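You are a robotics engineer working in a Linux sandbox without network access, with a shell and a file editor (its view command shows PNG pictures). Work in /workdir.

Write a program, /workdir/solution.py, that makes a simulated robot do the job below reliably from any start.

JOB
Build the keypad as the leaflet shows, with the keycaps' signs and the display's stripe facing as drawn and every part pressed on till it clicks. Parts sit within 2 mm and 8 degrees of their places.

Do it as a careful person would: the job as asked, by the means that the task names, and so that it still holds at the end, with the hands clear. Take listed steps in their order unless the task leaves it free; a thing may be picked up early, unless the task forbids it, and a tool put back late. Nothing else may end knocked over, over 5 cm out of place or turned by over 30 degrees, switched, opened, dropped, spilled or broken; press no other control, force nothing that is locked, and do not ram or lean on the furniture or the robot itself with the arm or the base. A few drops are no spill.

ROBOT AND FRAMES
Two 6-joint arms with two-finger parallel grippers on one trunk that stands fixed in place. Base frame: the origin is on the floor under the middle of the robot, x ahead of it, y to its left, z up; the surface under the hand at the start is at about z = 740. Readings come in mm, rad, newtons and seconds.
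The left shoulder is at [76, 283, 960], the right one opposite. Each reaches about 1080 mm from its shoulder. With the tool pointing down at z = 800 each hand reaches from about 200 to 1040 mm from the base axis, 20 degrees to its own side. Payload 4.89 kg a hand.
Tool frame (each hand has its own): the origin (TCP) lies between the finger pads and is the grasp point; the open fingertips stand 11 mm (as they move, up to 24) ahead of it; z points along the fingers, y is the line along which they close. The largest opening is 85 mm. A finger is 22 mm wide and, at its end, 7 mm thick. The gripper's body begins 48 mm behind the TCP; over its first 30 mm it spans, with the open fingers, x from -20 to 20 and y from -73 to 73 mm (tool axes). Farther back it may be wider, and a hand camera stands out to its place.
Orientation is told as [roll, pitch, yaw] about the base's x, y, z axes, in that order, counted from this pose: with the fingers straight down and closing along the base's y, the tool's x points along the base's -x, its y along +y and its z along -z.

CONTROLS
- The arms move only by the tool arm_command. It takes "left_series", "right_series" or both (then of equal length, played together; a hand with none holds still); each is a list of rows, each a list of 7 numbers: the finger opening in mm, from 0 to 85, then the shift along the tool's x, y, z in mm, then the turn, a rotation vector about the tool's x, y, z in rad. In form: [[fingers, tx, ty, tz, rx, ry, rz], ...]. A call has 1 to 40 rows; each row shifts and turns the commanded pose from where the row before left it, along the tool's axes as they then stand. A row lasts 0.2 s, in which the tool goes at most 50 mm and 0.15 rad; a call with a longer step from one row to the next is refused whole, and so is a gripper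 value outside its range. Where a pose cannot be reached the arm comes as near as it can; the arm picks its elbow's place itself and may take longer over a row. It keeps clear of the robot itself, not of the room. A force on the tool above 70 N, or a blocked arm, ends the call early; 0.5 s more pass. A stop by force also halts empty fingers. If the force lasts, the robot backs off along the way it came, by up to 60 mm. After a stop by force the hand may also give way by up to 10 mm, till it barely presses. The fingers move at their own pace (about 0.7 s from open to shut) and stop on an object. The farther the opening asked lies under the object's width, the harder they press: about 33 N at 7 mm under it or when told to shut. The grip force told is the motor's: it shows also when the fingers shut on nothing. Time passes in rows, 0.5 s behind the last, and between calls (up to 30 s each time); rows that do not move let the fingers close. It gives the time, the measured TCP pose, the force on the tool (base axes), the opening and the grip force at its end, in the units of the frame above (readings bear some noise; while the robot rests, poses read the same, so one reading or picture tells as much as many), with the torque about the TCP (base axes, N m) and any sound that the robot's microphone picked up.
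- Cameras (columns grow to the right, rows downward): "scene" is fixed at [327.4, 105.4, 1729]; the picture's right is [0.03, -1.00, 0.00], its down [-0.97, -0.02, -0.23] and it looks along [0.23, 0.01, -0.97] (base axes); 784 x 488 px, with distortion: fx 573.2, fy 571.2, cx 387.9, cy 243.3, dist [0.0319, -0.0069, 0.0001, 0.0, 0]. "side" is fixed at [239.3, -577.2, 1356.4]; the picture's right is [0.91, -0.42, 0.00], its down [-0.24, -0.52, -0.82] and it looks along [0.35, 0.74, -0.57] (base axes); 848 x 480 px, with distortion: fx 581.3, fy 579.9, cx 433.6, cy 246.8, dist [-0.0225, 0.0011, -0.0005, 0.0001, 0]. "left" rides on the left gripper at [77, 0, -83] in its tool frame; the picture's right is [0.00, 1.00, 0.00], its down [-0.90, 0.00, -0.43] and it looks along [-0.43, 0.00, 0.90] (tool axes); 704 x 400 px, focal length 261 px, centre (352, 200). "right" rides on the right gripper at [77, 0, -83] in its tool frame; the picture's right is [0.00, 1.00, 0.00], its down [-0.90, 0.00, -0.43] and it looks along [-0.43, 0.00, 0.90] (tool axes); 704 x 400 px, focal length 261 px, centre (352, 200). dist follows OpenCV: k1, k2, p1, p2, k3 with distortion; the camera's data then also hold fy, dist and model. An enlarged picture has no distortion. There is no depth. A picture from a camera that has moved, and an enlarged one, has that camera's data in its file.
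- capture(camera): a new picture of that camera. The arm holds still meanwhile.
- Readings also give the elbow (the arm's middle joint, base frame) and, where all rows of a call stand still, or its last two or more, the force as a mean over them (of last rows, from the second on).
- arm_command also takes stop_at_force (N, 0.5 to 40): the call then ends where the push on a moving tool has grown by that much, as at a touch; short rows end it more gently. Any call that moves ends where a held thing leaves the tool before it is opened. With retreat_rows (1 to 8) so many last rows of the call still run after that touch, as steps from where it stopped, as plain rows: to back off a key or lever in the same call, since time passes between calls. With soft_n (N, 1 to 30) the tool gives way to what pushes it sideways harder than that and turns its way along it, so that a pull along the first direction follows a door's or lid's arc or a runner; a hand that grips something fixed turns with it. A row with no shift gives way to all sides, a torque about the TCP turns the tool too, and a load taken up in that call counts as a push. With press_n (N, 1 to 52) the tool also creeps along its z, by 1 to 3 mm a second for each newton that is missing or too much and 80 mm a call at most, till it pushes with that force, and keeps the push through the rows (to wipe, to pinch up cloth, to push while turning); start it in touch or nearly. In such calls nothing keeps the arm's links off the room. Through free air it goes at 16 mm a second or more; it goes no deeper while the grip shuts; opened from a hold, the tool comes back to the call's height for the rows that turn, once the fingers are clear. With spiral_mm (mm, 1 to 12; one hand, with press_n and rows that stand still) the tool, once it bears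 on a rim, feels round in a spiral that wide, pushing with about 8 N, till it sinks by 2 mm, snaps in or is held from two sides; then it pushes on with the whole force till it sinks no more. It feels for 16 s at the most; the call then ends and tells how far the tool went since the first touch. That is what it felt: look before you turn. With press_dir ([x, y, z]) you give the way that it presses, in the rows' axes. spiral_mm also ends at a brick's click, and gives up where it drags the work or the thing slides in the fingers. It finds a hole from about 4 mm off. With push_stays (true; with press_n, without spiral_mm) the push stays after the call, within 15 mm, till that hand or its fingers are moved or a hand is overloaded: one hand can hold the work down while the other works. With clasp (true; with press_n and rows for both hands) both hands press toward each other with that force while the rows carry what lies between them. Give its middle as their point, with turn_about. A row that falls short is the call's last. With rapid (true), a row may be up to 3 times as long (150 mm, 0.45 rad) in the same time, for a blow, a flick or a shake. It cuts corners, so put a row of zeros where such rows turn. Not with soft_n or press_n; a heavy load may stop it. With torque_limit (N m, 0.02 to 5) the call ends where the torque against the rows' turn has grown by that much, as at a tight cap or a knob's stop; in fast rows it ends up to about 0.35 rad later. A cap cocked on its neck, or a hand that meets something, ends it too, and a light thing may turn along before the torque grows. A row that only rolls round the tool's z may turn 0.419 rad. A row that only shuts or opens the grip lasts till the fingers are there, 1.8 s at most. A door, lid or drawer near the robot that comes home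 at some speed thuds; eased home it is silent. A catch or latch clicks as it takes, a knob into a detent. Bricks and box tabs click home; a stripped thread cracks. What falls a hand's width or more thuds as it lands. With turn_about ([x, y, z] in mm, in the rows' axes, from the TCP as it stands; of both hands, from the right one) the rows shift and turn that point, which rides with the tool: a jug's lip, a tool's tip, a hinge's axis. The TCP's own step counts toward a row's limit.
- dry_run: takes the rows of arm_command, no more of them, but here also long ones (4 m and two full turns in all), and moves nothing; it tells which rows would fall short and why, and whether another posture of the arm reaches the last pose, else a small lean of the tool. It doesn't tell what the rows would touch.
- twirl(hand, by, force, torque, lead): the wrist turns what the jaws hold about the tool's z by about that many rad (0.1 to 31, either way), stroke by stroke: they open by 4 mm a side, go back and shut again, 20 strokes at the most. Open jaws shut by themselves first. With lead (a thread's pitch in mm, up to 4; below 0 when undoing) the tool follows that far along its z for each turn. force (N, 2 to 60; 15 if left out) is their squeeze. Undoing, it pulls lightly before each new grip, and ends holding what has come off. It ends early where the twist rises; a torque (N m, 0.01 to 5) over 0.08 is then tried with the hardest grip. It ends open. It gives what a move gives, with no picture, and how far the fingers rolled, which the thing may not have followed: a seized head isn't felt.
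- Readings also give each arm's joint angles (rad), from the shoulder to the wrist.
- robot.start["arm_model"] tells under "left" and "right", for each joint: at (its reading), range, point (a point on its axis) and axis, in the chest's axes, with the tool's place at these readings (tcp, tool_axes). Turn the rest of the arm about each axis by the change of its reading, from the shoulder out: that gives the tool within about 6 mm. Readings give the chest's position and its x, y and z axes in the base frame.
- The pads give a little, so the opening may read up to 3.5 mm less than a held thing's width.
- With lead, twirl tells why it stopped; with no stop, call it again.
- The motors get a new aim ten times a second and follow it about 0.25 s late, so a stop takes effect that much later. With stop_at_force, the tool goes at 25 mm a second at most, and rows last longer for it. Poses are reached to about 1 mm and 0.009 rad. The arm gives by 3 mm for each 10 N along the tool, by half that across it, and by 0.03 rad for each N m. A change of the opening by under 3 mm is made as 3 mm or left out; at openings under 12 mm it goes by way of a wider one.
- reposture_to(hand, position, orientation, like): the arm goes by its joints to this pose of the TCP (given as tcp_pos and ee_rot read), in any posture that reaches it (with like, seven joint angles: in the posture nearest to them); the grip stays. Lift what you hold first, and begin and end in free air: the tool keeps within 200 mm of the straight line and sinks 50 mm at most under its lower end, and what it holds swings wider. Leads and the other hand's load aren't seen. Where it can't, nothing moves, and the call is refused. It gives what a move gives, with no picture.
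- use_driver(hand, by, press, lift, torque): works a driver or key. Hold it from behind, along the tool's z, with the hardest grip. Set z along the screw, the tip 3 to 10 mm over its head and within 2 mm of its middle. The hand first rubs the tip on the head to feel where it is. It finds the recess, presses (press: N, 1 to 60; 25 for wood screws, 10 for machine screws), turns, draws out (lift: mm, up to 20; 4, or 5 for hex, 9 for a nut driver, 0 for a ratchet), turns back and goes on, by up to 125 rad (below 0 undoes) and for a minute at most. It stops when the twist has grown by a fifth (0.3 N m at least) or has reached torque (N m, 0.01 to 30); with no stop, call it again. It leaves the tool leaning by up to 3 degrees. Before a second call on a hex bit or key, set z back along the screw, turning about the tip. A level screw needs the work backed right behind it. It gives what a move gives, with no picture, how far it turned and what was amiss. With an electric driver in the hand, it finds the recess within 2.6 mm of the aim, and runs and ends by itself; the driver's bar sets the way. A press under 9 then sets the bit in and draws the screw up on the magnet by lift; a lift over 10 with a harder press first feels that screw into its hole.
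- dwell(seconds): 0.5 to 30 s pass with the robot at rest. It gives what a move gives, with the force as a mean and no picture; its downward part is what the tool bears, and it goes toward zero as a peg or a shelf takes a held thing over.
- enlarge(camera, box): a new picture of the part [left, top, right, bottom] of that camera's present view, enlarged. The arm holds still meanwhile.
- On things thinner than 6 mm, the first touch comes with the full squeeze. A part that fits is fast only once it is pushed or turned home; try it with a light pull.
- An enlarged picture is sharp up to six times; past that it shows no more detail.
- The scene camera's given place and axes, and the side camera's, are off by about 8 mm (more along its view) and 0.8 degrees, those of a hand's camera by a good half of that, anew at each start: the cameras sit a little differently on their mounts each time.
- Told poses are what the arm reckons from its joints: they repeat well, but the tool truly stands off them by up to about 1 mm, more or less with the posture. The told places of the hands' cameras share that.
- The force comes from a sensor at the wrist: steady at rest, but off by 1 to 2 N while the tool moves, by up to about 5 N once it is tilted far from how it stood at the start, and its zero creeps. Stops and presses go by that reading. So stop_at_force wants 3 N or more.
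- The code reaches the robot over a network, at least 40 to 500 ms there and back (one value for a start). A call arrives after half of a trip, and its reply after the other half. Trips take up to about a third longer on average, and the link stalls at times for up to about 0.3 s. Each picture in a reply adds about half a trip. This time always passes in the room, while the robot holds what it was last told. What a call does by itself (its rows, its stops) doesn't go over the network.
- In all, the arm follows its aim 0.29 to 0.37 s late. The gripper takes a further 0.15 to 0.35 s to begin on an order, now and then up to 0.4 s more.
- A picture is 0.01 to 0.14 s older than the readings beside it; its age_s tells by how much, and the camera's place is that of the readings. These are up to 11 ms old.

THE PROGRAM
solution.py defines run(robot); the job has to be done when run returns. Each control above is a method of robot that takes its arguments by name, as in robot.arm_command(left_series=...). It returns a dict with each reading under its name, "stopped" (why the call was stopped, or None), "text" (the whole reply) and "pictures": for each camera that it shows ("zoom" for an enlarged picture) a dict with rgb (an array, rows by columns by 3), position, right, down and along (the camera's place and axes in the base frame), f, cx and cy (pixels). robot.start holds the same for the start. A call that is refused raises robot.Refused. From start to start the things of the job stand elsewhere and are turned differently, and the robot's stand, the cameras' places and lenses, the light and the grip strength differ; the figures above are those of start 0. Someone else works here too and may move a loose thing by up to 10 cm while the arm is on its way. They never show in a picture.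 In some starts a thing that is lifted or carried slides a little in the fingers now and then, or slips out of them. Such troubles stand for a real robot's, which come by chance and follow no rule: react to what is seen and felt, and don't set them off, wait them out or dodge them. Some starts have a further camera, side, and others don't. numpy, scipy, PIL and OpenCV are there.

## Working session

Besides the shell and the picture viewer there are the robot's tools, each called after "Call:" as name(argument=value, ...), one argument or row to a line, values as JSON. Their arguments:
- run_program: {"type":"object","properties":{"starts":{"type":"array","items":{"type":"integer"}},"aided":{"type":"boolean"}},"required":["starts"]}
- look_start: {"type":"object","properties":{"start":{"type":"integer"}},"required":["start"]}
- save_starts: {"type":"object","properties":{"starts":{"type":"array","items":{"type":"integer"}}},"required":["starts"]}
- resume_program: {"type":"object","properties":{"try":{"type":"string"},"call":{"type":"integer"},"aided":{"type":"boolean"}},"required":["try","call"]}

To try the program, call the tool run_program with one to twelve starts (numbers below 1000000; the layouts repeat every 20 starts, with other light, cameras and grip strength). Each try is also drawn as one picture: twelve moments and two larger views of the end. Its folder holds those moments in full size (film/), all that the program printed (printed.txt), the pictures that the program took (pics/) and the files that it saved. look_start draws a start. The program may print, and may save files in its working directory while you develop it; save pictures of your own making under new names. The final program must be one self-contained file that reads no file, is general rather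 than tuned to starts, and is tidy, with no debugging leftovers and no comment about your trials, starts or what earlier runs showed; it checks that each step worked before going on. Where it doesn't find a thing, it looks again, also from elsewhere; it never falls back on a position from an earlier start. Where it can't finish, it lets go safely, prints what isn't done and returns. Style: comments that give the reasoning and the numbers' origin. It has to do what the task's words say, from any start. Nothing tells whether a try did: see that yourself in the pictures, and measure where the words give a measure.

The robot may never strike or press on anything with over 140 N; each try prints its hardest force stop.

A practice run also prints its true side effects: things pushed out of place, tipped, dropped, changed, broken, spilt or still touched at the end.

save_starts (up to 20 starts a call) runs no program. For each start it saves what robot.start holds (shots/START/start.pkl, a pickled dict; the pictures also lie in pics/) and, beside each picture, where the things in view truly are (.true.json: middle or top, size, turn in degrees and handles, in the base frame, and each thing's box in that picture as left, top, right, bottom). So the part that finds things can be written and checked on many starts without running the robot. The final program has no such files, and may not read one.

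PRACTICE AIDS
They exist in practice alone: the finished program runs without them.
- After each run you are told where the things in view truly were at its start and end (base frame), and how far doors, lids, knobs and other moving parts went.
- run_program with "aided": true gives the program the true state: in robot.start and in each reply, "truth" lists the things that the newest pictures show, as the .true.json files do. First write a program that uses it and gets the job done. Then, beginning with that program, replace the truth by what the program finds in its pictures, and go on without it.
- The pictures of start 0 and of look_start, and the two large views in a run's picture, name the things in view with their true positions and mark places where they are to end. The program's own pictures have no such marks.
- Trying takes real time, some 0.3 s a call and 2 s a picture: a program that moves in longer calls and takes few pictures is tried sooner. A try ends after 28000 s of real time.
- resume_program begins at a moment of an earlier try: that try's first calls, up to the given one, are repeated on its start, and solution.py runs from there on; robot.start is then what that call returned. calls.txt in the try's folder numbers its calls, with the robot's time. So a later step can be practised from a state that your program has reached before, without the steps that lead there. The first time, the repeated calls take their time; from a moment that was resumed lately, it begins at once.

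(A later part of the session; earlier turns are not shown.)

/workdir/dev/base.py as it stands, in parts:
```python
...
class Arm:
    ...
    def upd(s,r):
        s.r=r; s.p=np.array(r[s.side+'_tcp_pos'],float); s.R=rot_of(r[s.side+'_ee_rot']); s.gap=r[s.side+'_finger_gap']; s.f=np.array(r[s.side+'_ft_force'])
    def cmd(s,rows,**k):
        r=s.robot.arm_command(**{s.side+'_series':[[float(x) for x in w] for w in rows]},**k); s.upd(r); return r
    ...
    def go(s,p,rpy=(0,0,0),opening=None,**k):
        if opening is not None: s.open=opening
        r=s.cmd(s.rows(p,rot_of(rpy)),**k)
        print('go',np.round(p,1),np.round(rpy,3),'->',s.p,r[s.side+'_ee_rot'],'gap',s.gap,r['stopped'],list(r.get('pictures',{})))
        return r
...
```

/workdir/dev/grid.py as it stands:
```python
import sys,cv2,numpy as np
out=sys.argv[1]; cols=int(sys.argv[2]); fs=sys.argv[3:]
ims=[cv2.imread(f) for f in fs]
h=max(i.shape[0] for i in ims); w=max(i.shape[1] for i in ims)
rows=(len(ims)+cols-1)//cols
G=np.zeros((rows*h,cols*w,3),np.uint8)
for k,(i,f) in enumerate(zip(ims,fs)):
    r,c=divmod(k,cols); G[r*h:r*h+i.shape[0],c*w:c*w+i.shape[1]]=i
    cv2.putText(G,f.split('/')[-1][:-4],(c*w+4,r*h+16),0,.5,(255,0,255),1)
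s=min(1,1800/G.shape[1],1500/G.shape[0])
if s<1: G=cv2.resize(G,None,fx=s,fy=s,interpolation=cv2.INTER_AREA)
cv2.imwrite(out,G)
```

Call:
run_program(
  starts=[0],
)

```text
start 0: the program ran to its end; ended at 44 s after 40 calls; force stops 0; side effects: none; picture: runs/003_start0/film.png
truly, at the start (base frame, mm): keypad case middle [516.0, -12.0, 756.0], turned 179.0 degrees; key switch middle [546.0, 353.0, 748.0], turned 155.0 degrees; key switch middle [575.0, 97.0, 748.0], turned -66.0 degrees; key switch middle [509.0, 254.0, 748.0], turned 119.0 degrees; key switch middle [733.0, 48.0, 748.0], turned -95.0 degrees; key switch middle [645.0, 86.0, 748.0], turned 75.0 degrees; key switch middle [479.0, 77.0, 748.0], turned -161.0 degrees; key switch middle [719.0, -49.0, 748.0], turned 6.0 degrees; key switch middle [525.0, 181.0, 748.0], turned 65.0 degrees; red keycap middle [722.0, -108.0, 745.0], turned -48.0 degrees; yellow keycap middle [769.0, -149.0, 745.0], turned 36.0 degrees; white keycap middle [719.0, 199.0, 745.0], turned -30.0 degrees; purple keycap middle [690.0, 91.0, 745.0], turned -5.0 degrees; blue keycap middle [672.0, -116.0, 745.0], turned -5.0 degrees; orange keycap middle [603.0, -141.0, 745.0], turned 50.0 degrees; green keycap middle [566.0, -211.0, 745.0], turned -14.0 degrees
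truly, at the end (base frame, mm): keypad case middle [516.0, -12.0, 756.0], turned 179.0 degrees; key switch middle [546.0, 353.0, 748.0], turned 155.0 degrees; key switch middle [575.0, 97.0, 748.0], turned -66.0 degrees; key switch middle [509.0, 254.0, 748.0], turned 119.0 degrees; key switch middle [733.0, 48.0, 748.0], turned -95.0 degrees; key switch middle [645.0, 86.0, 748.0], turned 75.0 degrees; key switch middle [479.0, 77.0, 748.0], turned -161.0 degrees; key switch middle [719.0, -49.0, 748.0], turned 6.0 degrees; key switch middle [525.0, 181.0, 748.0], turned 65.0 degrees; red keycap middle [722.0, -108.0, 745.0], turned -48.0 degrees; yellow keycap middle [769.0, -149.0, 745.0], turned 36.0 degrees; white keycap middle [719.0, 199.0, 745.0], turned -30.0 degrees; purple keycap middle [690.0, 91.0, 745.0], turned -5.0 degrees; blue keycap middle [672.0, -116.0, 745.0], turned -5.0 degrees; orange keycap middle [603.0, -141.0, 745.0], turned 50.0 degrees; green keycap middle [566.0, -211.0, 745.0], turned -14.0 degrees

right_finger_force: 0.1
right_joint angles: [0.511, 0.456, 0.0, 1.773, 2.227, 1.573, 0.511]
right_elbow: [220.0, -323.0, 1341.8]
right joints allow a turn about the tool's z of: [2.443, -3.491]
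chest position: [0.1, -0.1, 960.0]
chest axes: [[1.0, 0.0, -0.0001], [0.0, 1.0, 0.0], [0.0001, 0.0, 1.0]]
dict_keys(['stopped', 'text', 'clock', 'left_tcp_pos', 'left_ee_rot', 'left_ft_force', 'left_moment', 'left_finger_gap', 'left_finger_force', 'left_joint angles', 'left_elbow', 'right_tcp_pos', 'right_ee_rot', 'right_ft_force', 'right_moment', 'right_finger_gap', 'right_finger_force', 'right_joint angles', 'right_elbow', "right joints allow a turn about the tool's z of", 'chest position', 'chest axes', 'pictures'])
taken
dict_keys(['stopped', 'text', 'taken', 'pictures'])
go [516  10 830] [ 0.    0.   -1.57] -> [516.2   9.5 830. ] [-0.003, 0.003, -1.572] gap 85.0 None []
go [479  77 800] [0.  0.  0.3] -> [479.4  77.  799.1] [-0.003, -0.002, 0.305] gap 85.0 None []
go [479  77 800] [0.   0.   1.87] -> [479.7  77.  800.3] [-0.002, -0.004, 1.867] gap 85.0 None []
go [ 603 -141  820] [0 0 0] -> [ 601.6 -141.7  820.7] [-0.002, 0.0, -0.002] gap 85.0 None []
go [ 603 -141  790] [0.   0.   0.87] -> [ 602.9 -140.4  790.4] [0.0, 0.001, 0.869] gap 85.0 None []
go [ 505 -155  800] [0 0 0] -> [ 505.9 -155.9  799.9] [0.0, -0.003, 0.002] gap 85.0 None []
go [ 600 -250  950] [0 0 0] -> [ 599.5 -250.1  950. ] [0.004, 0.004, 0.004] gap 85.0 None []
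go [575 195 800] [0.  0.  0.6] -> [575.4 194.7 799.8] [-0.001, 0.002, 0.602] gap 85.0 None []
go [575 195 800] [ 0.   0.  -0.9] -> [575.2 194.8 799.8] [-0.002, -0.002, -0.904] gap 85.0 None []
go [575 195 850] [0 0 0] -> [575.4 194.6 850.4] [0.0, -0.004, 0.003] gap 60.5 None []
go [575 195 850] [0 0 0] -> [574.3 194.7 850.1] [0.0, 0.005, 0.002] gap 60.5 None []
go [575 195 850] [0 0 0] -> [575.2 195.7 850.3] [0.0, -0.004, 0.002] gap 40.2 None []
go [575 195 850] [0 0 0] -> [575.2 194.7 849.2] [0.0, -0.004, 0.002] gap 40.2 None []
go [575 195 850] [0 0 0] -> [575.1 194.8 850.3] [0.0, 0.007, -0.007] gap 25.2 None []
go [575 195 850] [0 0 0] -> [575.2 195.7 850.4] [0.0, -0.003, 0.002] gap 25.2 None []
go [575 195 850] [0 0 0] -> [574.9 194.4 850.3] [0.0, -0.003, 0.002] gap 16.4 None []
go [575 195 850] [0 0 0] -> [575.2 195.5 849.1] [0.0, 0.007, 0.002] gap 16.4 None []
go [575 195 850] [0 0 0] -> [574.1 194.7 850.3] [0.0, -0.004, -0.007] gap 0.0 None []
go [575 195 850] [0 0 0] -> [575.4 194.6 850.3] [0.0, -0.003, 0.002] gap 0.0 None []
```

```bash
cd /workdir; head -30 runs/003_start0/printed.txt; cat runs/003_start0/calls.txt | tr '\n' ';'; ls runs/003_start0/pics/*.png; F=($(ls runs/003_start0/pics/*.png | grep -v /000)); python3 dev/grid.py view/a.png 2 ${F[@]:0:8};  python3 dev/grid.py view/b.png 2 ${F[@]:8:8}; python3 dev/grid.py view/c.png 2 ${F[@]:16:8}
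```

```text
go [516 -12 860] [0 0 0] -> [515.5 -11.4 859.9] [-0.002, 0.0, 0.0] gap 85.0 None []
clock: 2.1
left_tcp_pos: [639.3, 354.3, 1048.0]
left_ee_rot: [0.0, 0.0, 0.0]
left_ft_force: [0.0, 0.0, 0.0]
left_moment: [-0.01, -0.01, 0.01]
left_finger_gap: 85.0
left_finger_force: 0.1
left_joint angles: [-0.119, 0.201, 0.0, 1.592, 1.792, 1.571, -0.119]
left_elbow: [145.1, 423.0, 1376.0]
right_tcp_pos: [515.5, -11.4, 859.9]
right_ee_rot: [-0.002, 0.0, 0.0]
right_ft_force: [0.3, 0.3, 0.1]
right_moment: [-0.03, 0.0, -0.01]
right_finger_gap: 85.0
right_finger_force: 0.1
right_joint angles: [0.511, 0.456, 0.0, 1.773, 2.227, 1.573, 0.511]
right_elbow: [220.0, -323.0, 1341.8]
right joints allow a turn about the tool's z of: [2.443, -3.491]
chest position: [0.1, -0.1, 960.0]
chest axes: [[1.0, 0.0, -0.0001], [0.0, 1.0, 0.0], [0.0001, 0.0, 1.0]]
dict_keys(['stopped', 'text', 'clock', 'left_tcp_pos', 'left_ee_rot', 'left_ft_force', 'left_moment', 'left_finger_gap', 'left_finger_force', 'left_joint angles', 'left_elbow', 'right_tcp_pos', 'right_ee_rot', 'right_ft_force', 'right_moment', 'right_finger_gap', 'right_finger_force', 'right_joint angles', 'right_elbow', "right joints allow a turn about the tool's z of", 'chest position', 'chest axes', 'pictures'])
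taken
dict_keys(['stopped', 'text', 'taken', 'pictures'])
go [516  10 830] [ 0.    0.   -1.57] -> [516.2   9.5 830. ] [-0.003, 0.003, -1.572] gap 85.0 None []
go [479  77 800] [0.  0.  0.3] -> [479.4  77.  799.1] [-0.003, -0.002, 0.305] gap 85.0 None []
go [479  77 800] [0.   0.   1.87] -> [479.7  77.  800.3] [-0.002, -0.004, 1.867] gap 85.0 None []
go [ 603 -141  820] [0 0 0] -> [ 601.6 -141.7  820.7] [-0.002, 0.0, -0.002] gap 85.0 None []
go [ 603 -141  790] [0.   0.   0.87] -> [ 602.9 -140.4  790.4] [0.0, 0.001, 0.869] gap 85.0 None []
go [ 505 -155  800] [0 0 0] -> [ 505.9 -155.9  799.9] [0.0, -0.003, 0.002] gap 85.0 None []
1 2.1 s arm_command;2 2.3 s capture;3 2.4 s enlarge;4 5.6 s arm_command;5 5.7 s capture;6 5.9 s enlarge;7 6.1 s enlarge;8 6.2 s enlarge;9 6.4 s enlarge;10 10.0 s arm_command;11 10.1 s enlarge;12 13.3 s arm_command;13 13.4 s enlarge;14 17.1 s arm_command;15 19.2 s arm_command;16 19.3 s enlarge;17 21.6 s arm_command;18 21.7 s capture;19 21.9 s enlarge;20 23.9 s arm_command;21 26.2 s arm_command;22 26.3 s capture;23 26.5 s enlarge;24 29.5 s arm_command;25 29.6 s enlarge;26 31.9 s arm_command;27 32.8 s arm_command;28 32.9 s capture;29 34.6 s arm_command;30 35.5 s arm_command;31 35.7 s capture;32 37.3 s arm_command;33 38.3 s arm_command;34 38.4 s capture;35 40.1 s arm_command;36 41.1 s arm_command;37 41.2 s capture;38 42.9 s arm_command;39 43.8 s arm_command;40 43.9 s capture;runs/003_start0/pics/000_left.png
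runs/003_start0/pics/000_right.png
runs/003_start0/pics/000_scene.png
runs/003_start0/pics/000_side.png
runs/003_start0/pics/002_right.png
runs/003_start0/pics/003_zoom.png
runs/003_start0/pics/006_right.png
runs/003_start0/pics/007_zoom.png
runs/003_start0/pics/008_zoom.png
runs/003_start0/pics/009_zoom.png
runs/003_start0/pics/010_zoom.png
runs/003_start0/pics/012_zoom.png
runs/003_start0/pics/015_zoom.png
runs/003_start0/pics/019_zoom.png
runs/003_start0/pics/021_right.png
runs/003_start0/pics/022_zoom.png
runs/003_start0/pics/026_left.png
runs/003_start0/pics/027_zoom.png
runs/003_start0/pics/029_zoom.png
runs/003_start0/pics/033_left.png
runs/003_start0/pics/036_left.png
runs/003_start0/pics/040_left.png
runs/003_start0/pics/043_left.png
runs/003_start0/pics/047_left.png
```

View /workdir/view/a.png

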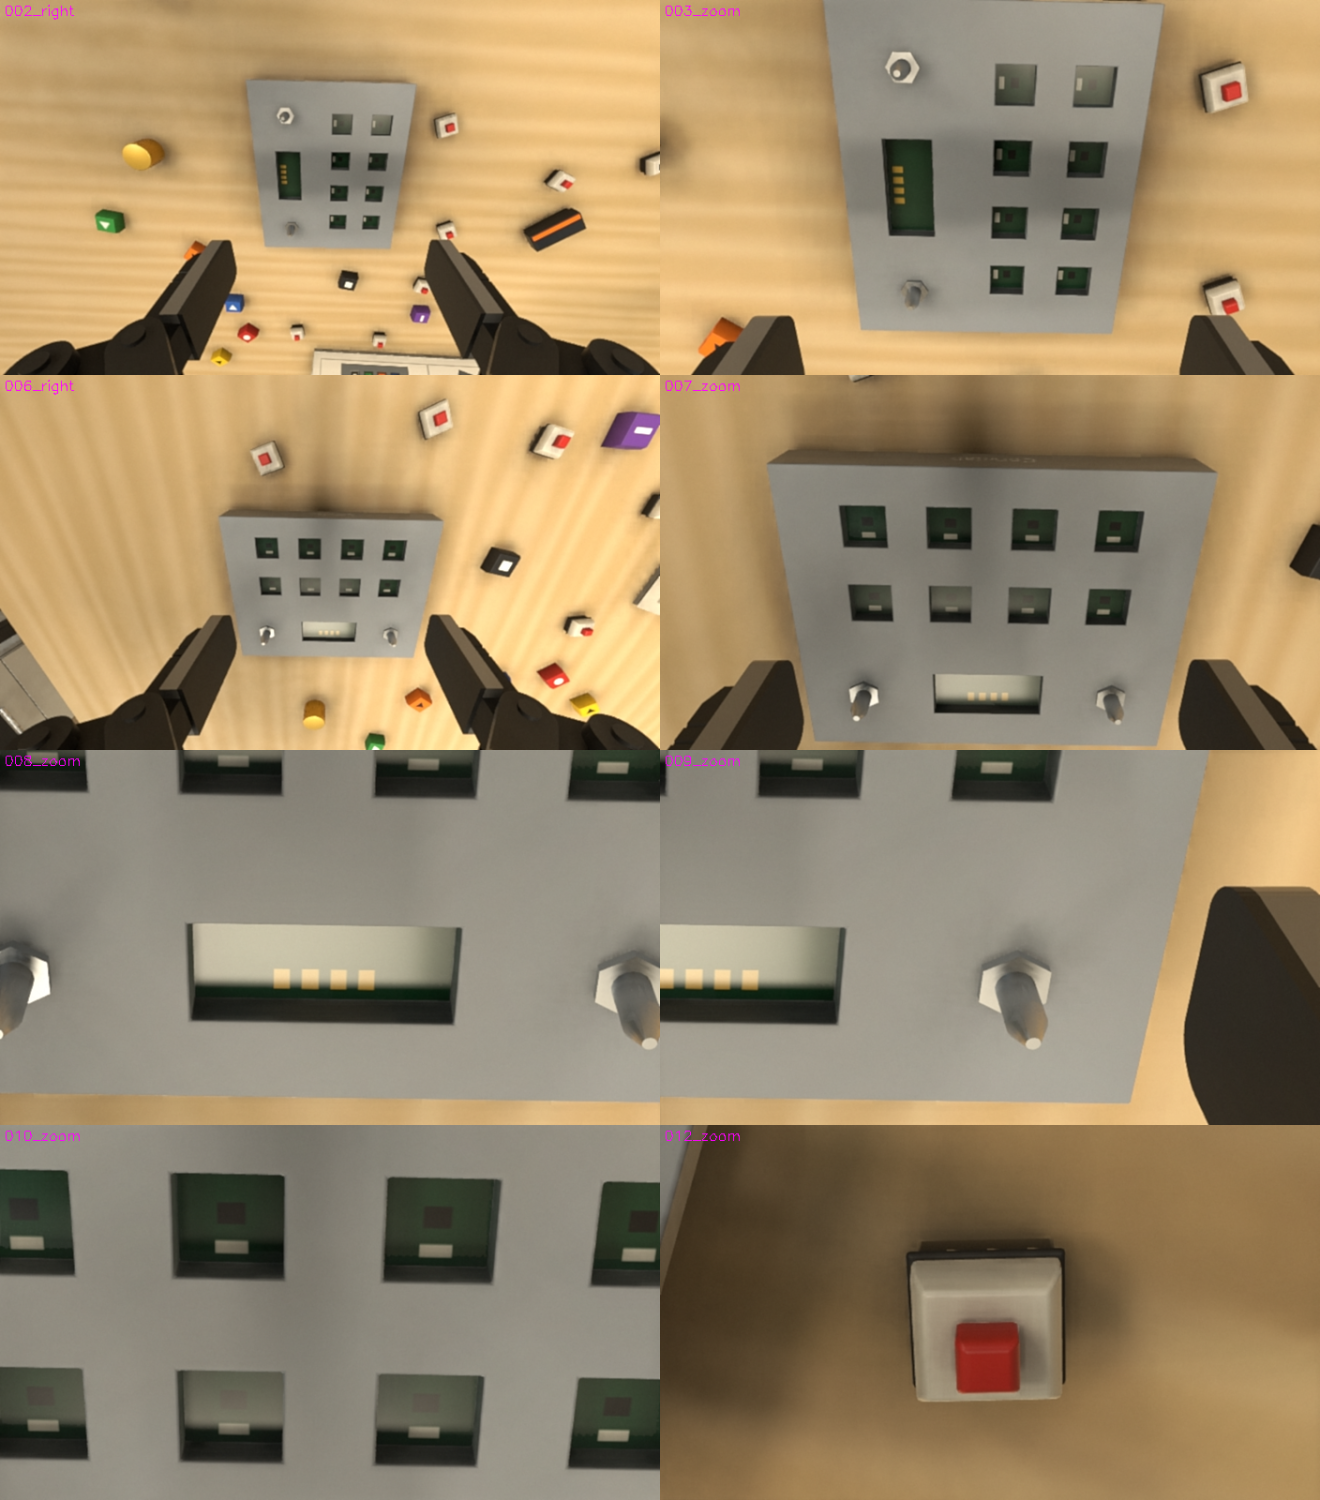

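View /workdir/view/b.png

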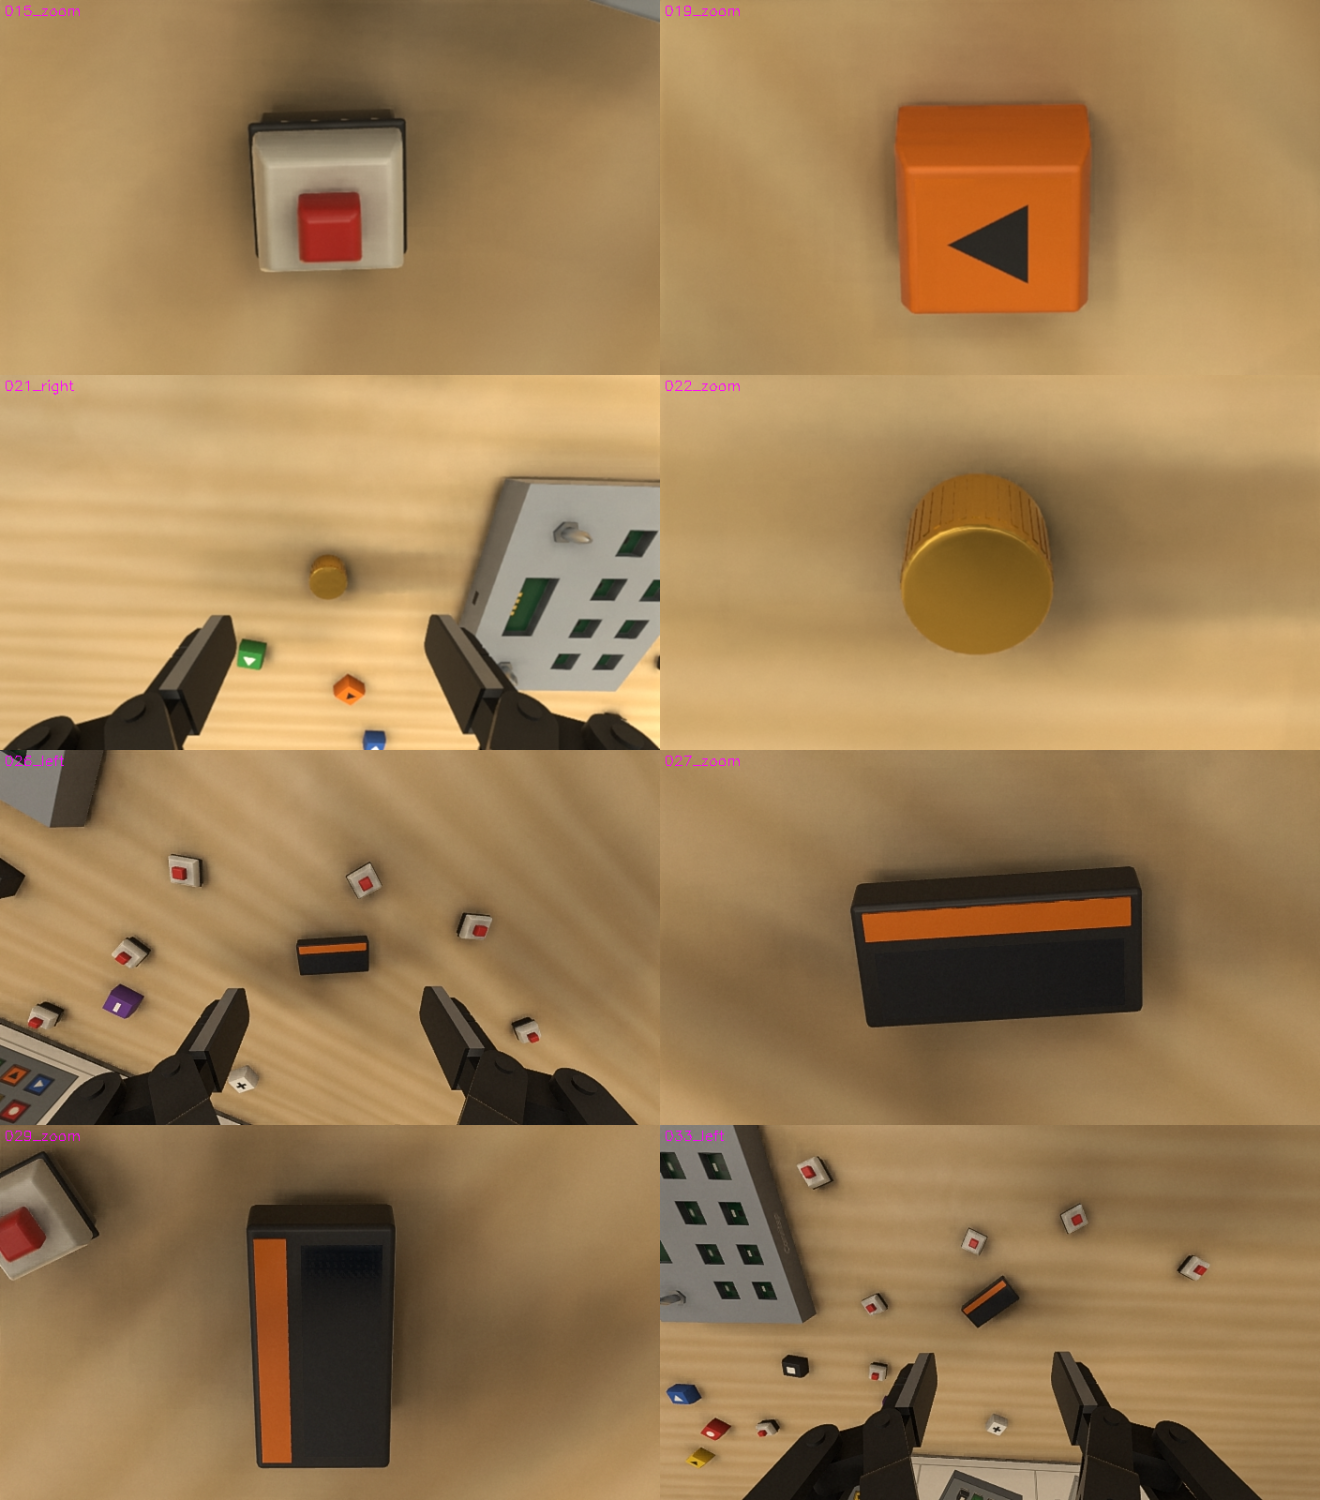

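```bash
cd /workdir; cat dev/base.py > solution.py; cat >> solution.py <<'E'
def run(robot):
    a=Arm(robot,'right'); b=Arm(robot,'left')
    a.go([450,-300,800],(0,0,0.5),opening=18)
    def st(tag,r): print(tag,a.p,r['right_ee_rot'],a.f,'gap',a.gap,r['stopped'],r['clock'])
    for i in range(10):
        st('x+.2',a.cmd([[18,.2,0,0,0,0,0]]))
    for i in range(4):
        st('zero',a.cmd([[18,0,0,0,0,0,0]]))
    for i in range(8):
        st('y+.7',a.cmd([[18,0,.7,0,0,0,0]]))
    for i in range(8):
        d=3.2 if i%2 else -3
        st('x%g'%d,a.cmd([[18,d,0,0,0,0,0]]))
    for i in range(8):
        st('rz',a.cmd([[18,0,0,0,0,0,0.003]]))
    for o in (0,14,18,22,30,40):
        a.go([450,-300,775],(0,0,0),opening=o)
        a.cmd([[o,0,0,0,0,0,0]]*3)
        r=a.cmd([[o,0,0,1,0,0,0]]*20,stop_at_force=4); st('touch %d'%o,r)
        r=robot.dwell(seconds=.5); a.upd(r); st('dwell',r)
    print(r['text'])
E
```

```text
(no output)
```

Call:
run_program(
  starts=[0],
)

```text
start 0: the program ran to its end; ended at 84 s after 63 calls; force stops 0; side effects: none; picture: runs/004_start0/film.png
truly, at the start (base frame, mm): keypad case middle [516.0, -12.0, 756.0], turned 179.0 degrees; key switch middle [546.0, 353.0, 748.0], turned 155.0 degrees; key switch middle [575.0, 97.0, 748.0], turned -66.0 degrees; key switch middle [509.0, 254.0, 748.0], turned 119.0 degrees; key switch middle [733.0, 48.0, 748.0], turned -95.0 degrees; key switch middle [645.0, 86.0, 748.0], turned 75.0 degrees; key switch middle [479.0, 77.0, 748.0], turned -161.0 degrees; key switch middle [719.0, -49.0, 748.0], turned 6.0 degrees; key switch middle [525.0, 181.0, 748.0], turned 65.0 degrees; red keycap middle [722.0, -108.0, 745.0], turned -48.0 degrees; yellow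 keycap middle [769.0, -149.0, 745.0], turned 36.0 degrees; white keycap middle [719.0, 199.0, 745.0], turned -30.0 degrees; purple keycap middle [690.0, 91.0, 745.0], turned -5.0 degrees; blue keycap middle [672.0, -116.0, 745.0], turned -5.0 degrees; orange keycap middle [603.0, -141.0, 745.0], turned 50.0 degrees; green keycap middle [566.0, -211.0, 745.0], turned -14.0 degrees
truly, at the end (base frame, mm): keypad case middle [516.0, -12.0, 756.0], turned 179.0 degrees; key switch middle [546.0, 353.0, 748.0], turned 155.0 degrees; key switch middle [575.0, 97.0, 748.0], turned -66.0 degrees; key switch middle [509.0, 254.0, 748.0], turned 119.0 degrees; key switch middle [733.0, 48.0, 748.0], turned -95.0 degrees; key switch middle [645.0, 86.0, 748.0], turned 75.0 degrees; key switch middle [479.0, 77.0, 748.0], turned -161.0 degrees; key switch middle [719.0, -49.0, 748.0], turned 6.0 degrees; key switch middle [525.0, 181.0, 748.0], turned 65.0 degrees; red keycap middle [722.0, -108.0, 745.0], turned -48.0 degrees; yellow keycap middle [769.0, -149.0, 745.0], turned 36.0 degrees; white keycap middle [719.0, 199.0, 745.0], turned -30.0 degrees; purple keycap middle [690.0, 91.0, 745.0], turned -5.0 degrees; blue keycap middle [672.0, -116.0, 745.0], turned -5.0 degrees; orange keycap middle [603.0, -141.0, 745.0], turned 50.0 degrees; green keycap middle [566.0, -211.0, 745.0], turned -14.0 degrees
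64.4] [0.0, -0.007, 0.003] [0.2 0.  0.7] gap 14.0 None 53.8
go [ 450 -300  775] [0 0 0] -> [ 450.5 -299.1  774.7] [0.0, 0.002, -0.005] gap 17.8 None []
touch 18 [ 450.7 -299.1  764.4] [0.0, 0.002, -0.005] [0.2 0.1 0.7] gap 17.8 stopped in row 14 (right hand): the force on the tool changed by as much as was asked; the commanded pose now lies on the row's line, as far along as the tool got 60.2
dwell [ 450.7 -299.1  764.4] [0.0, 0.002, -0.005] [-0.2  0.1  0.3] gap 17.8 None 61.3
go [ 450 -300  775] [0 0 0] -> [ 449.7 -300.9  775.2] [0.0, 0.002, 0.004] gap 22.0 None []
touch 22 [ 449.9 -301.1  764.2] [0.0, 0.002, 0.004] [-0.2  0.5  0.7] gap 22.0 stopped in row 13 (right hand): the force on the tool changed by as much as was asked; the commanded pose now lies on the row's line, as far along as the tool got 67.4
dwell [ 449.9 -301.1  764.3] [0.0, 0.002, 0.004] [-0.1  0.5  0.3] gap 22.0 None 68.5
go [ 450 -300  775] [0 0 0] -> [ 449.6 -299.9  774.5] [0.0, 0.002, 0.004] gap 30.1 None []
touch 30 [ 450.2 -299.9  763.5] [0.0, 0.002, 0.004] [0.3 0.2 0.6] gap 30.1 stopped in row 14 (right hand): the force on the tool changed by as much as was asked; the commanded pose now lies on the row's line, as far along as the tool got 74.9
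dwell [ 450.2 -299.9  763.5] [0.0, 0.002, 0.004] [0.3 0.3 0.3] gap 30.1 None 76.0
go [ 450 -300  775] [0 0 0] -> [ 449.5 -299.6  775.3] [0.0, 0.002, -0.005] gap 39.9 None []
touch 40 [ 449.8 -299.7  762.7] [0.0, 0.002, -0.005] [0.  0.1 0.9] gap 39.9 stopped in row 15 (right hand): the force on the tool changed by as much as was asked; the commanded pose now lies on the row's line, as far along as the tool got 82.6
dwell [ 449.8 -299.7  762.7] [0.0, 0.002, -0.005] [0.  0.2 0.7] gap 39.9 None 83.7
clock: 83.7
left_tcp_pos: [639.3, 354.1, 1048.1]
left_ee_rot: [0.0, 0.0, 0.0]
left_ft_force: [-0.2, 0.5, -0.4]
left_mean force: [-0.36, 0.44, -0.49]
left_moment: [-0.08, -0.03, -0.02]
left_finger_gap: 85.0
left_finger_force: 0.0
left_joint angles: [-0.119, 0.201, 0.0, 1.592, 1.792, 1.571, -0.119]
left_elbow: [145.1, 423.0, 1376.0]
right_tcp_pos: [449.8, -299.7, 762.7]
right_ee_rot: [0.0, 0.002, -0.005]
right_ft_force: [0.0, 0.2, 0.7]
right_mean force: [-0.14, 0.09, 0.77]
right_moment: [-0.03, 0.0, 0.01]
right_finger_gap: 39.9
right_finger_force: 0.1
right_joint angles: [-0.035, 0.311, 0.0, 2.423, 2.731, 1.571, -0.03]
right_elbow: [190.0, -417.9, 1365.0]
chest position: [0.1, -0.2, 960.0]
chest axes: [[1.0, 0.0, 0.0], [0.0, 1.0, 0.0], [0.0, 0.0, 1.0]]
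```

```bash
cd /workdir; cat $(ls -d runs/* | tail -1)/printed.txt
```

```text
go [ 450 -300  800] [0.  0.  0.5] -> [ 450.3 -299.6  800. ] [-0.002, 0.002, 0.497] gap 18.5 None []
x+.2 [ 450.2 -299.5  799.9] [0.0, 0.002, 0.497] [-0.2  0.3  0.5] gap 18.5 None 3.3
x+.2 [ 450.2 -299.5  799.9] [0.0, 0.002, 0.497] [-0.2  0.2  0.5] gap 18.5 None 4.3
x+.2 [ 449.  -299.8  799.9] [0.0, 0.002, 0.497] [0.1 0.1 0.4] gap 18.5 None 5.2
x+.2 [ 449.1 -299.8  799.9] [0.0, 0.002, 0.497] [0.1 0.  0.5] gap 18.5 None 6.2
x+.2 [ 449.1 -299.8  799.9] [0.0, 0.002, 0.497] [0.3 0.1 0.4] gap 18.5 None 7.2
x+.2 [ 449.1 -299.8  799.9] [0.0, 0.002, 0.497] [0.1 0.  0.4] gap 18.5 None 8.1
x+.2 [ 449.1 -299.8  799.9] [0.0, 0.002, 0.497] [0.1 0.1 0.5] gap 18.5 None 9.1
x+.2 [ 448.3 -300.6  800. ] [0.0, 0.002, 0.497] [0.3 0.1 0.4] gap 18.5 None 10.1
x+.2 [ 448.4 -300.5  799.9] [0.0, 0.002, 0.497] [0.5 0.1 0.6] gap 18.5 None 11.0
x+.2 [ 448.4 -300.6  799.9] [0.0, 0.002, 0.497] [0.3 0.  0.3] gap 18.5 None 12.0
zero [ 448.4 -300.5  799.9] [0.0, 0.002, 0.497] [0.4 0.1 0.4] gap 18.5 None 13.0
zero [ 448.4 -300.5  799.9] [0.0, 0.002, 0.497] [0.4 0.2 0.6] gap 18.5 None 14.0
zero [ 448.4 -300.5  799.9] [0.0, 0.002, 0.497] [0.4 0.1 0.5] gap 18.5 None 14.9
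zero [ 448.4 -300.5  799.9] [0.0, 0.002, 0.497] [0.3 0.  0.3] gap 18.5 None 15.9
y+.7 [ 448.4 -300.6  799.9] [0.0, 0.002, 0.497] [0.3 0.1 0.2] gap 18.5 None 16.9
y+.7 [ 447.4 -299.7  800.1] [0.0, 0.002, 0.497] [0.1 0.6 0.6] gap 18.5 None 17.9
y+.7 [ 447.2 -298.5  800. ] [0.0, 0.002, 0.497] [0.1 0.1 0.4] gap 18.5 None 18.8
y+.7 [ 447.2 -298.5  800. ] [0.0, 0.002, 0.497] [0.  0.1 0.3] gap 18.5 None 19.8
y+.7 [ 446.1 -297.5  800. ] [0.0, 0.002, 0.497] [-0.1  0.   0.2] gap 18.5 None 20.8
y+.7 [ 446.  -296.4  799.9] [0.0, 0.002, 0.497] [-0.1 -0.3  0.2] gap 18.5 None 21.7
y+.7 [ 446.  -296.4  799.9] [0.0, 0.002, 0.497] [-0.3 -0.1  0.3] gap 18.5 None 22.7
y+.7 [ 446.3 -295.6  799.9] [0.0, 0.002, 0.497] [-0.4  0.2  0.3] gap 18.5 None 23.7
x-3 [ 448.4 -294.7  800.1] [0.0, 0.002, 0.497] [-0.4  0.5  0.4] gap 18.5 None 24.6
x3.2 [ 445.8 -295.4  799.8] [0.0, 0.002, 0.497] [-0.2  0.8  0.3] gap 18.5 None 25.6
x-3 [ 448.3 -294.6  799.9] [0.0, 0.002, 0.497] [-0.6  0.5  0.2] gap 18.5 None 26.6
x3.2 [ 444.9 -295.5  799.9] [0.0, 0.002, 0.497] [-0.4 -0.1  0.4] gap 18.5 None 27.6
x-3 [ 448.2 -294.5  799.8] [0.0, 0.002, 0.497] [-0.1  0.2 -0.1] gap 18.5 None 28.5
x3.2 [ 444.9 -295.5  799.7] [0.0, 0.002, 0.497] [-0.2  0.3  0.1] gap 18.5 None 29.5
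x-3 [ 448.2 -294.4  800. ] [0.0, 0.002, 0.497] [-1.2  0.6  0.3] gap 18.5 None 30.5
x3.2 [ 444.7 -296.1  799.9] [0.0, 0.002, 0.497] [-0.5  0.5  0.5] gap 18.5 None 31.4
rz [ 444.8 -296.1  800. ] [0.0, 0.002, 0.497] [-0.5  0.8  0.3] gap 18.5 None 32.4
rz [ 444.8 -296.1  800. ] [0.0, 0.002, 0.497] [-0.3  0.6  0.3] gap 18.5 None 33.4
rz [ 444.8 -296.1  800. ] [0.0, 0.002, 0.489] [-0.4  0.7  0.6] gap 18.5 None 34.3
rz [ 444.8 -296.1  800. ] [0.0, 0.002, 0.489] [-0.2  0.7  0.6] gap 18.5 None 35.3
rz [ 444.8 -296.1  800. ] [0.0, 0.002, 0.489] [-0.4  0.8  0.7] gap 18.5 None 36.3
rz [ 444.8 -296.1  800. ] [0.0, 0.002, 0.48] [-0.3  0.3  0.7] gap 18.5 None 37.2
rz [ 444.8 -296.1  800. ] [0.0, 0.002, 0.48] [-0.3  0.4  0.9] gap 18.5 None 38.2
rz [ 444.8 -296.1  800. ] [0.0, 0.002, 0.48] [-0.3  0.4  0.9] gap 18.5 None 39.2
go [ 450 -300  775] [0 0 0] -> [ 450.2 -300.1  775.3] [0.0, 0.002, -0.007] gap 0.0 None []
touch 0 [ 450.4 -300.3  764.1] [0.0, 0.002, -0.005] [-0.2  0.4  0.8] gap 0.0 stopped in row 14 (right hand): the force on the tool changed by as much as was asked; the commanded pose now lies on the row's line, as far along as the tool got 45.5
dwell [ 450.5 -300.3  764.1] [0.0, 0.002, -0.005] [-0.3  0.4  0.8] gap 0.0 None 46.6
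go [ 450 -300  775] [0 0 0] -> [ 449.1 -300.1  774.3] [0.0, -0.007, 0.003] gap 14.0 None []
touch 14 [ 449.3 -300.1  764.4] [0.0, -0.007, 0.003] [ 0.3 -0.2  1. ] gap 14.0 stopped in row 13 (right hand): the force on the tool changed by as much as was asked; the commanded pose now lies on the row's line, as far along as the tool got 52.7
dwell [ 449.3 -300.1  764.4] [0.0, -0.007, 0.003] [0.2 0.  0.7] gap 14.0 None 53.8
go [ 450 -300  775] [0 0 0] -> [ 450.5 -299.1  774.7] [0.0, 0.002, -0.005] gap 17.8 None []
touch 18 [ 450.7 -299.1  764.4] [0.0, 0.002, -0.005] [0.2 0.1 0.7] gap 17.8 stopped in row 14 (right hand): the force on the tool changed by as much as was asked; the commanded pose now lies on the row's line, as far along as the tool got 60.2
dwell [ 450.7 -299.1  764.4] [0.0, 0.002, -0.005] [-0.2  0.1  0.3] gap 17.8 None 61.3
go [ 450 -300  775] [0 0 0] -> [ 449.7 -300.9  775.2] [0.0, 0.002, 0.004] gap 22.0 None []
touch 22 [ 449.9 -301.1  764.2] [0.0, 0.002, 0.004] [-0.2  0.5  0.7] gap 22.0 stopped in row 13 (right hand): the force on the tool changed by as much as was asked; the commanded pose now lies on the row's line, as far along as the tool got 67.4
dwell [ 449.9 -301.1  764.3] [0.0, 0.002, 0.004] [-0.1  0.5  0.3] gap 22.0 None 68.5
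go [ 450 -300  775] [0 0 0] -> [ 449.6 -299.9  774.5] [0.0, 0.002, 0.004] gap 30.1 None []
touch 30 [ 450.2 -299.9  763.5] [0.0, 0.002, 0.004] [0.3 0.2 0.6] gap 30.1 stopped in row 14 (right hand): the force on the tool changed by as much as was asked; the commanded pose now lies on the row's line, as far along as the tool got 74.9
dwell [ 450.2 -299.9  763.5] [0.0, 0.002, 0.004] [0.3 0.3 0.3] gap 30.1 None 76.0
go [ 450 -300  775] [0 0 0] -> [ 449.5 -299.6  775.3] [0.0, 0.002, -0.005] gap 39.9 None []
touch 40 [ 449.8 -299.7  762.7] [0.0, 0.002, -0.005] [0.  0.1 0.9] gap 39.9 stopped in row 15 (right hand): the force on the tool changed by as much as was asked; the commanded pose now lies on the row's line, as far along as the tool got 82.6
dwell [ 449.8 -299.7  762.7] [0.0, 0.002, -0.005] [0.  0.2 0.7] gap 39.9 None 83.7
clock: 83.7
left_tcp_pos: [639.3, 354.1, 1048.1]
left_ee_rot: [0.0, 0.0, 0.0]
left_ft_force: [-0.2, 0.5, -0.4]
left_mean force: [-0.36, 0.44, -0.49]
left_moment: [-0.08, -0.03, -0.02]
left_finger_gap: 85.0
left_finger_force: 0.0
left_joint angles: [-0.119, 0.201, 0.0, 1.592, 1.792, 1.571, -0.119]
left_elbow: [145.1, 423.0, 1376.0]
right_tcp_pos: [449.8, -299.7, 762.7]
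right_ee_rot: [0.0, 0.002, -0.005]
right_ft_force: [0.0, 0.2, 0.7]
right_mean force: [-0.14, 0.09, 0.77]
right_moment: [-0.03, 0.0, 0.01]
right_finger_gap: 39.9
right_finger_force: 0.1
right_joint angles: [-0.035, 0.311, 0.0, 2.423, 2.731, 1.571, -0.03]
right_elbow: [190.0, -417.9, 1365.0]
chest position: [0.1, -0.2, 960.0]
chest axes: [[1.0, 0.0, 0.0], [0.0, 1.0, 0.0], [0.0, 0.0, 1.0]]
```

```bash
cd /workdir; cat > dev/base.py <<'E'
import numpy as np, cv2, pickle, math
from scipy.spatial.transform import Rotation as Rot
R0=np.diag([-1.,1.,-1.])
def rot_of(rpy): return Rot.from_euler('xyz',rpy).as_matrix()@R0
LOG=[]
class Arm:
    def __init__(s,robot,side):
        s.robot=robot; s.side=side; s.upd(robot.start); s.open=min(round(robot.start[side+'_finger_gap'],1),85); s.cp=s.p.copy(); s.cR=s.R.copy()
    def upd(s,r):
        s.r=r; s.p=np.array(r[s.side+'_tcp_pos'],float); s.R=rot_of(r[s.side+'_ee_rot']); s.gap=r[s.side+'_finger_gap']; s.f=np.array(r[s.side+'_ft_force'])
    def cmd(s,rows,**k):
        r=s.robot.arm_command(**{s.side+'_series':[[float(x) for x in w] for w in rows]},**k); s.upd(r)
        for w in rows:
            s.cp=s.cp+s.cR@np.array(w[1:4],float); s.cR=s.cR@Rot.from_rotvec(w[4:7]).as_matrix()
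        if r['stopped'] or 'press_n' in k: s.cp=s.p.copy()
        s.open=rows[-1][0]
        return r
    def rows(s,p,R,step=40,turn=.14):
        dv=Rot.from_matrix(s.cR.T@R).as_rotvec(); d=np.array(p)-s.cp
        n=max(1,math.ceil(np.linalg.norm(d)/step),math.ceil(np.linalg.norm(dv)/turn))
        out=[]
        for i in range(n):
            Ri=s.cR@Rot.from_rotvec(dv*i/n).as_matrix()
            out.append([s.open,*(Ri.T@d/n),*(dv/n)])
        return out
    def go(s,p,rpy=(0,0,0),opening=None,step=40,**k):
        if opening is not None: s.open=opening
        r=s.cmd(s.rows(p,rot_of(rpy),step),**k)
        print('go',np.round(p,1),np.round(rpy,3),'->',s.p,r[s.side+'_ee_rot'],'gap',s.gap,s.f,r['stopped'])
        return r
    def grip(s,o):
        r=s.cmd([[o,0,0,0,0,0,0]]); print('grip',o,s.gap,r[s.side+'_finger_force'],s.f,s.p); return r
    def zoom(s,P,k,tag=''):
        if k==1: pic=s.robot.capture(camera=s.side)['pictures'][s.side]
        else:
            c=s.p+s.R@np.array([77,0,-83.]); ax=s.R@np.array([[0,1,0],[-.9025,0,-.4307],[-.4307,0,.9025]]).T
            q=ax.T@(np.array(P)-c); u=352+261*q[0]/q[2]; v=200+261*q[1]/q[2]
            w,h=352/k,200/k
            u=np.clip(u,w,704-w); v=np.clip(v,h,400-h)
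            pic=s.robot.enlarge(camera=s.side,box=[u-w,v-h,u+w,v+h])['pictures']['zoom']
        LOG.append(dict(pic=pic,side=s.side,p=s.p.copy(),R=s.R.copy(),tag=tag,gap=s.gap))
        return pic
def save(): pickle.dump(LOG,open('log.pkl','wb'))
E
cat dev/base.py > solution.py; cat >> solution.py <<'E'
def run(robot):
    a=Arm(robot,'right'); b=Arm(robot,'left')
    C=np.array([516,-12,758.])
    for h,home in ((a,[550,-300,950]),(b,[550,300,950])):
        for yaw,z,back,pitch in ((0,850,0,0),(1.5,830,20,0),(0.75,900,0,0),(-0.75,810,10,0),(-1.5,850,-30,0),(0,850,0,0.4),(0,830,0,-0.3)):
            p=C+[back*math.cos(yaw),back*math.sin(yaw),0]; p[2]=z
            h.go(p,(0,pitch,yaw)); h.zoom(C,1,'case'); h.zoom(C,1.8,'case')
        h.go(home)
    b.go([550,200,950],(-1.5708,0,0))
    b.go([550,150,900],(-1.5708,0,0))
    for nm,p,yaw,z,w in (('switch',[479,77],19,749,16),('cap',[603,-141],50,744,18),('knob',[503,-157],0,746,19),('display',[572,192],36-90,745,20)):
        yaw=math.radians(yaw)
        if nm in('switch','display'): b.go([550,400,1000],(-1.5708,0,0))
        a.go([*p,900],(0,0,yaw),opening=w+14)
        a.go([*p,800],(0,0,yaw)); a.zoom([*p,748],5,nm)
        a.go([*p,z+24.2],(0,0,yaw),step=15)
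        a.zoom([*p,748],5,nm)
        a.grip(0); a.zoom([*p,748],5,nm+' held')
        a.go([*p,920],(0,0,yaw)); a.zoom([*p,a.p[2]-24],5,nm+' held')
        a.go([559,53,924],(0,0,1.5708+.445))
        b.go([550,150,900],(-1.5708,0,0))
        b.zoom([559,53,900],6,nm+' side')
        b.go([550,150,800],(-1.5708,0,0))
        b.zoom([559,53,900],6,nm+' under')
        b.go([550,150,900],(-1.5708,0,0))
        a.go([559,53,924],(0,0,.445))
        b.zoom([559,53,900],6,nm+' side2')
        if nm in('switch','display'): b.go([550,400,1000],(-1.5708,0,0))
        a.go([*p,900],(0,0,yaw)); a.go([*p,z+34],(0,0,yaw)); a.go([*p,z+24.4],(0,0,yaw),step=5); a.grip(w+14); a.go([*p,900],(0,0,yaw))
    save()
E
```

```text
(no output)
```

Call:
run_program(
  starts=[0],
)

```text
start 0: the program ran to its end; ended at 181 s after 138 calls; force stops 4, the hardest at 78 N; side effects: none; picture: runs/005_start0/film.png
truly, at the start (base frame, mm): keypad case middle [516.0, -12.0, 756.0], turned 179.0 degrees; key switch middle [546.0, 353.0, 748.0], turned 155.0 degrees; key switch middle [575.0, 97.0, 748.0], turned -66.0 degrees; key switch middle [509.0, 254.0, 748.0], turned 119.0 degrees; key switch middle [733.0, 48.0, 748.0], turned -95.0 degrees; key switch middle [645.0, 86.0, 748.0], turned 75.0 degrees; key switch middle [479.0, 77.0, 748.0], turned -161.0 degrees; key switch middle [719.0, -49.0, 748.0], turned 6.0 degrees; key switch middle [525.0, 181.0, 748.0], turned 65.0 degrees; red keycap middle [722.0, -108.0, 745.0], turned -48.0 degrees; yellow keycap middle [769.0, -149.0, 745.0], turned 36.0 degrees; white keycap middle [719.0, 199.0, 745.0], turned -30.0 degrees; purple keycap middle [690.0, 91.0, 745.0], turned -5.0 degrees; blue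 keycap middle [672.0, -116.0, 745.0], turned -5.0 degrees; orange keycap middle [603.0, -141.0, 745.0], turned 50.0 degrees; green keycap middle [566.0, -211.0, 745.0], turned -14.0 degrees
truly, at the end (base frame, mm): keypad case middle [516.0, -12.0, 756.0], turned 179.0 degrees; key switch middle [546.0, 353.0, 748.0], turned 155.0 degrees; key switch middle [575.0, 97.0, 748.0], turned -66.0 degrees; key switch middle [509.0, 254.0, 748.0], turned 119.0 degrees; key switch middle [733.0, 48.0, 748.0], turned -95.0 degrees; key switch middle [645.0, 86.0, 748.0], turned 75.0 degrees; key switch middle [479.0, 77.0, 748.0], turned -161.0 degrees; key switch middle [719.0, -49.0, 748.0], turned 6.0 degrees; key switch middle [524.0, 147.0, 748.0], turned -65.0 degrees; red keycap middle [722.0, -108.0, 745.0], turned -48.0 degrees; yellow keycap middle [769.0, -149.0, 745.0], turned 36.0 degrees; white keycap middle [719.0, 199.0, 745.0], turned -30.0 degrees; purple keycap middle [690.0, 91.0, 745.0], turned -5.0 degrees; blue keycap middle [672.0, -116.0, 745.0], turned -5.0 degrees; orange keycap middle [603.0, -140.0, 745.0], turned 50.0 degrees; green keycap middle [566.0, -211.0, 745.0], turned -14.0 degrees
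70.4] [0. 0. 0.] -> [ 501.3 -156.   771. ] [-0.003, 0.0, -0.003] gap 21.3 [0.1 0.3 1. ] None
grip 33 33.2 0.0 [0.4 0.6 1.2] [ 501.3 -156.   771. ]
go [ 503 -157  900] [0. 0. 0.] -> [ 501.1 -156.1  900.4] [-0.002, 0.0, -0.003] gap 33.2 [-0.2  0.2  0.7] None
go [ 550  400 1000] [-1.571  0.     0.   ] -> [555.1 383.8 996.8] [-1.578, 0.027, -0.019] gap 85.0 [-2.   1.6 -3.4] stopped in row 7 (left hand): the arm was blocked (forearm on something outside); the commanded pose is now the measured one
go [572 192 900] [ 0.     0.    -0.942] -> [571.  192.6 900.4] [-0.004, 0.003, -0.946] gap 33.2 [-0.5  0.2  0.3] None
go [572 192 800] [ 0.     0.    -0.942] -> [571.2 192.9 800.7] [-0.003, 0.003, -0.944] gap 33.2 [ 0.1 -0.5  0.7] None
go [572.  192.  769.2] [ 0.     0.    -0.942] -> [572.4 194.  776.4] [0.012, 0.002, -0.944] gap 33.9 [ 1.1  2.4 12.3] None
grip 0 0.0 23.0 [-3.2 -1.2 15.8] [571.2 193.3 777.8]
go [572 192 920] [ 0.     0.    -0.942] -> [570.9 192.9 874.2] [0.002, 0.0, -0.944] gap 0.0 [-0.4  0.4  0.5] stopped in row 3 (right hand): the held thing left the tool; the commanded pose is now the measured one
go [559  53 924] [0.    0.    2.016] -> [557.8  52.4 924.3] [-0.005, -0.002, 2.011] gap 0.0 [-0.7  0.5  0.2] None
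go [550 150 900] [-1.571  0.     0.   ] -> [542.8 149.2 902.2] [-1.578, 0.026, -0.021] gap 85.0 [-1.5  1.2 -3.5] None
go [550 150 800] [-1.571  0.     0.   ] -> [543.  151.3 812.4] [-1.534, 0.035, -0.016] gap 84.0 [-3.5 -0.1  2.9] stopped in row 3 (left hand): the force on the tool passed its limit at 78 N (the readings are from after the stop); the commanded pose is now the measured one
go [550 150 900] [-1.571  0.     0.   ] -> [551.9 148.  901.9] [-1.541, 0.036, -0.021] gap 85.0 [-2.6  1.  -3.8] None
go [559  53 924] [0.    0.    0.445] -> [557.6  52.9 923.9] [0.001, -0.007, 0.436] gap 0.0 [-0.5  0.2  0.6] None
go [ 550  400 1000] [-1.571  0.     0.   ] -> [ 561.1  395.3 1008.2] [-1.543, 0.037, -0.021] gap 85.0 [-1.8  0.8 -3.5] None
go [572 192 900] [ 0.     0.    -0.942] -> [572.2 191.6 900.5] [0.002, -0.002, -0.951] gap 0.0 [ 0.2 -0.1  0.2] None
go [572 192 779] [ 0.     0.    -0.942] -> [572.3 191.8 780. ] [0.002, -0.002, -0.949] gap 0.0 [0.2 0.3 0.2] None
go [572.  192.  769.4] [ 0.     0.    -0.942] -> [572.7 192.2 777.8] [0.009, 0.0, -0.949] gap 0.0 [-4.4 -3.9 16.9] None
grip 34 33.9 0.1 [-0.2  0.6  0.8] [572.8 192.3 777.5]
go [572 192 900] [ 0.     0.    -0.942] -> [572.1 191.9 900.7] [0.007, 0.0, -0.949] gap 33.9 [0.  0.3 0.1] None
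```

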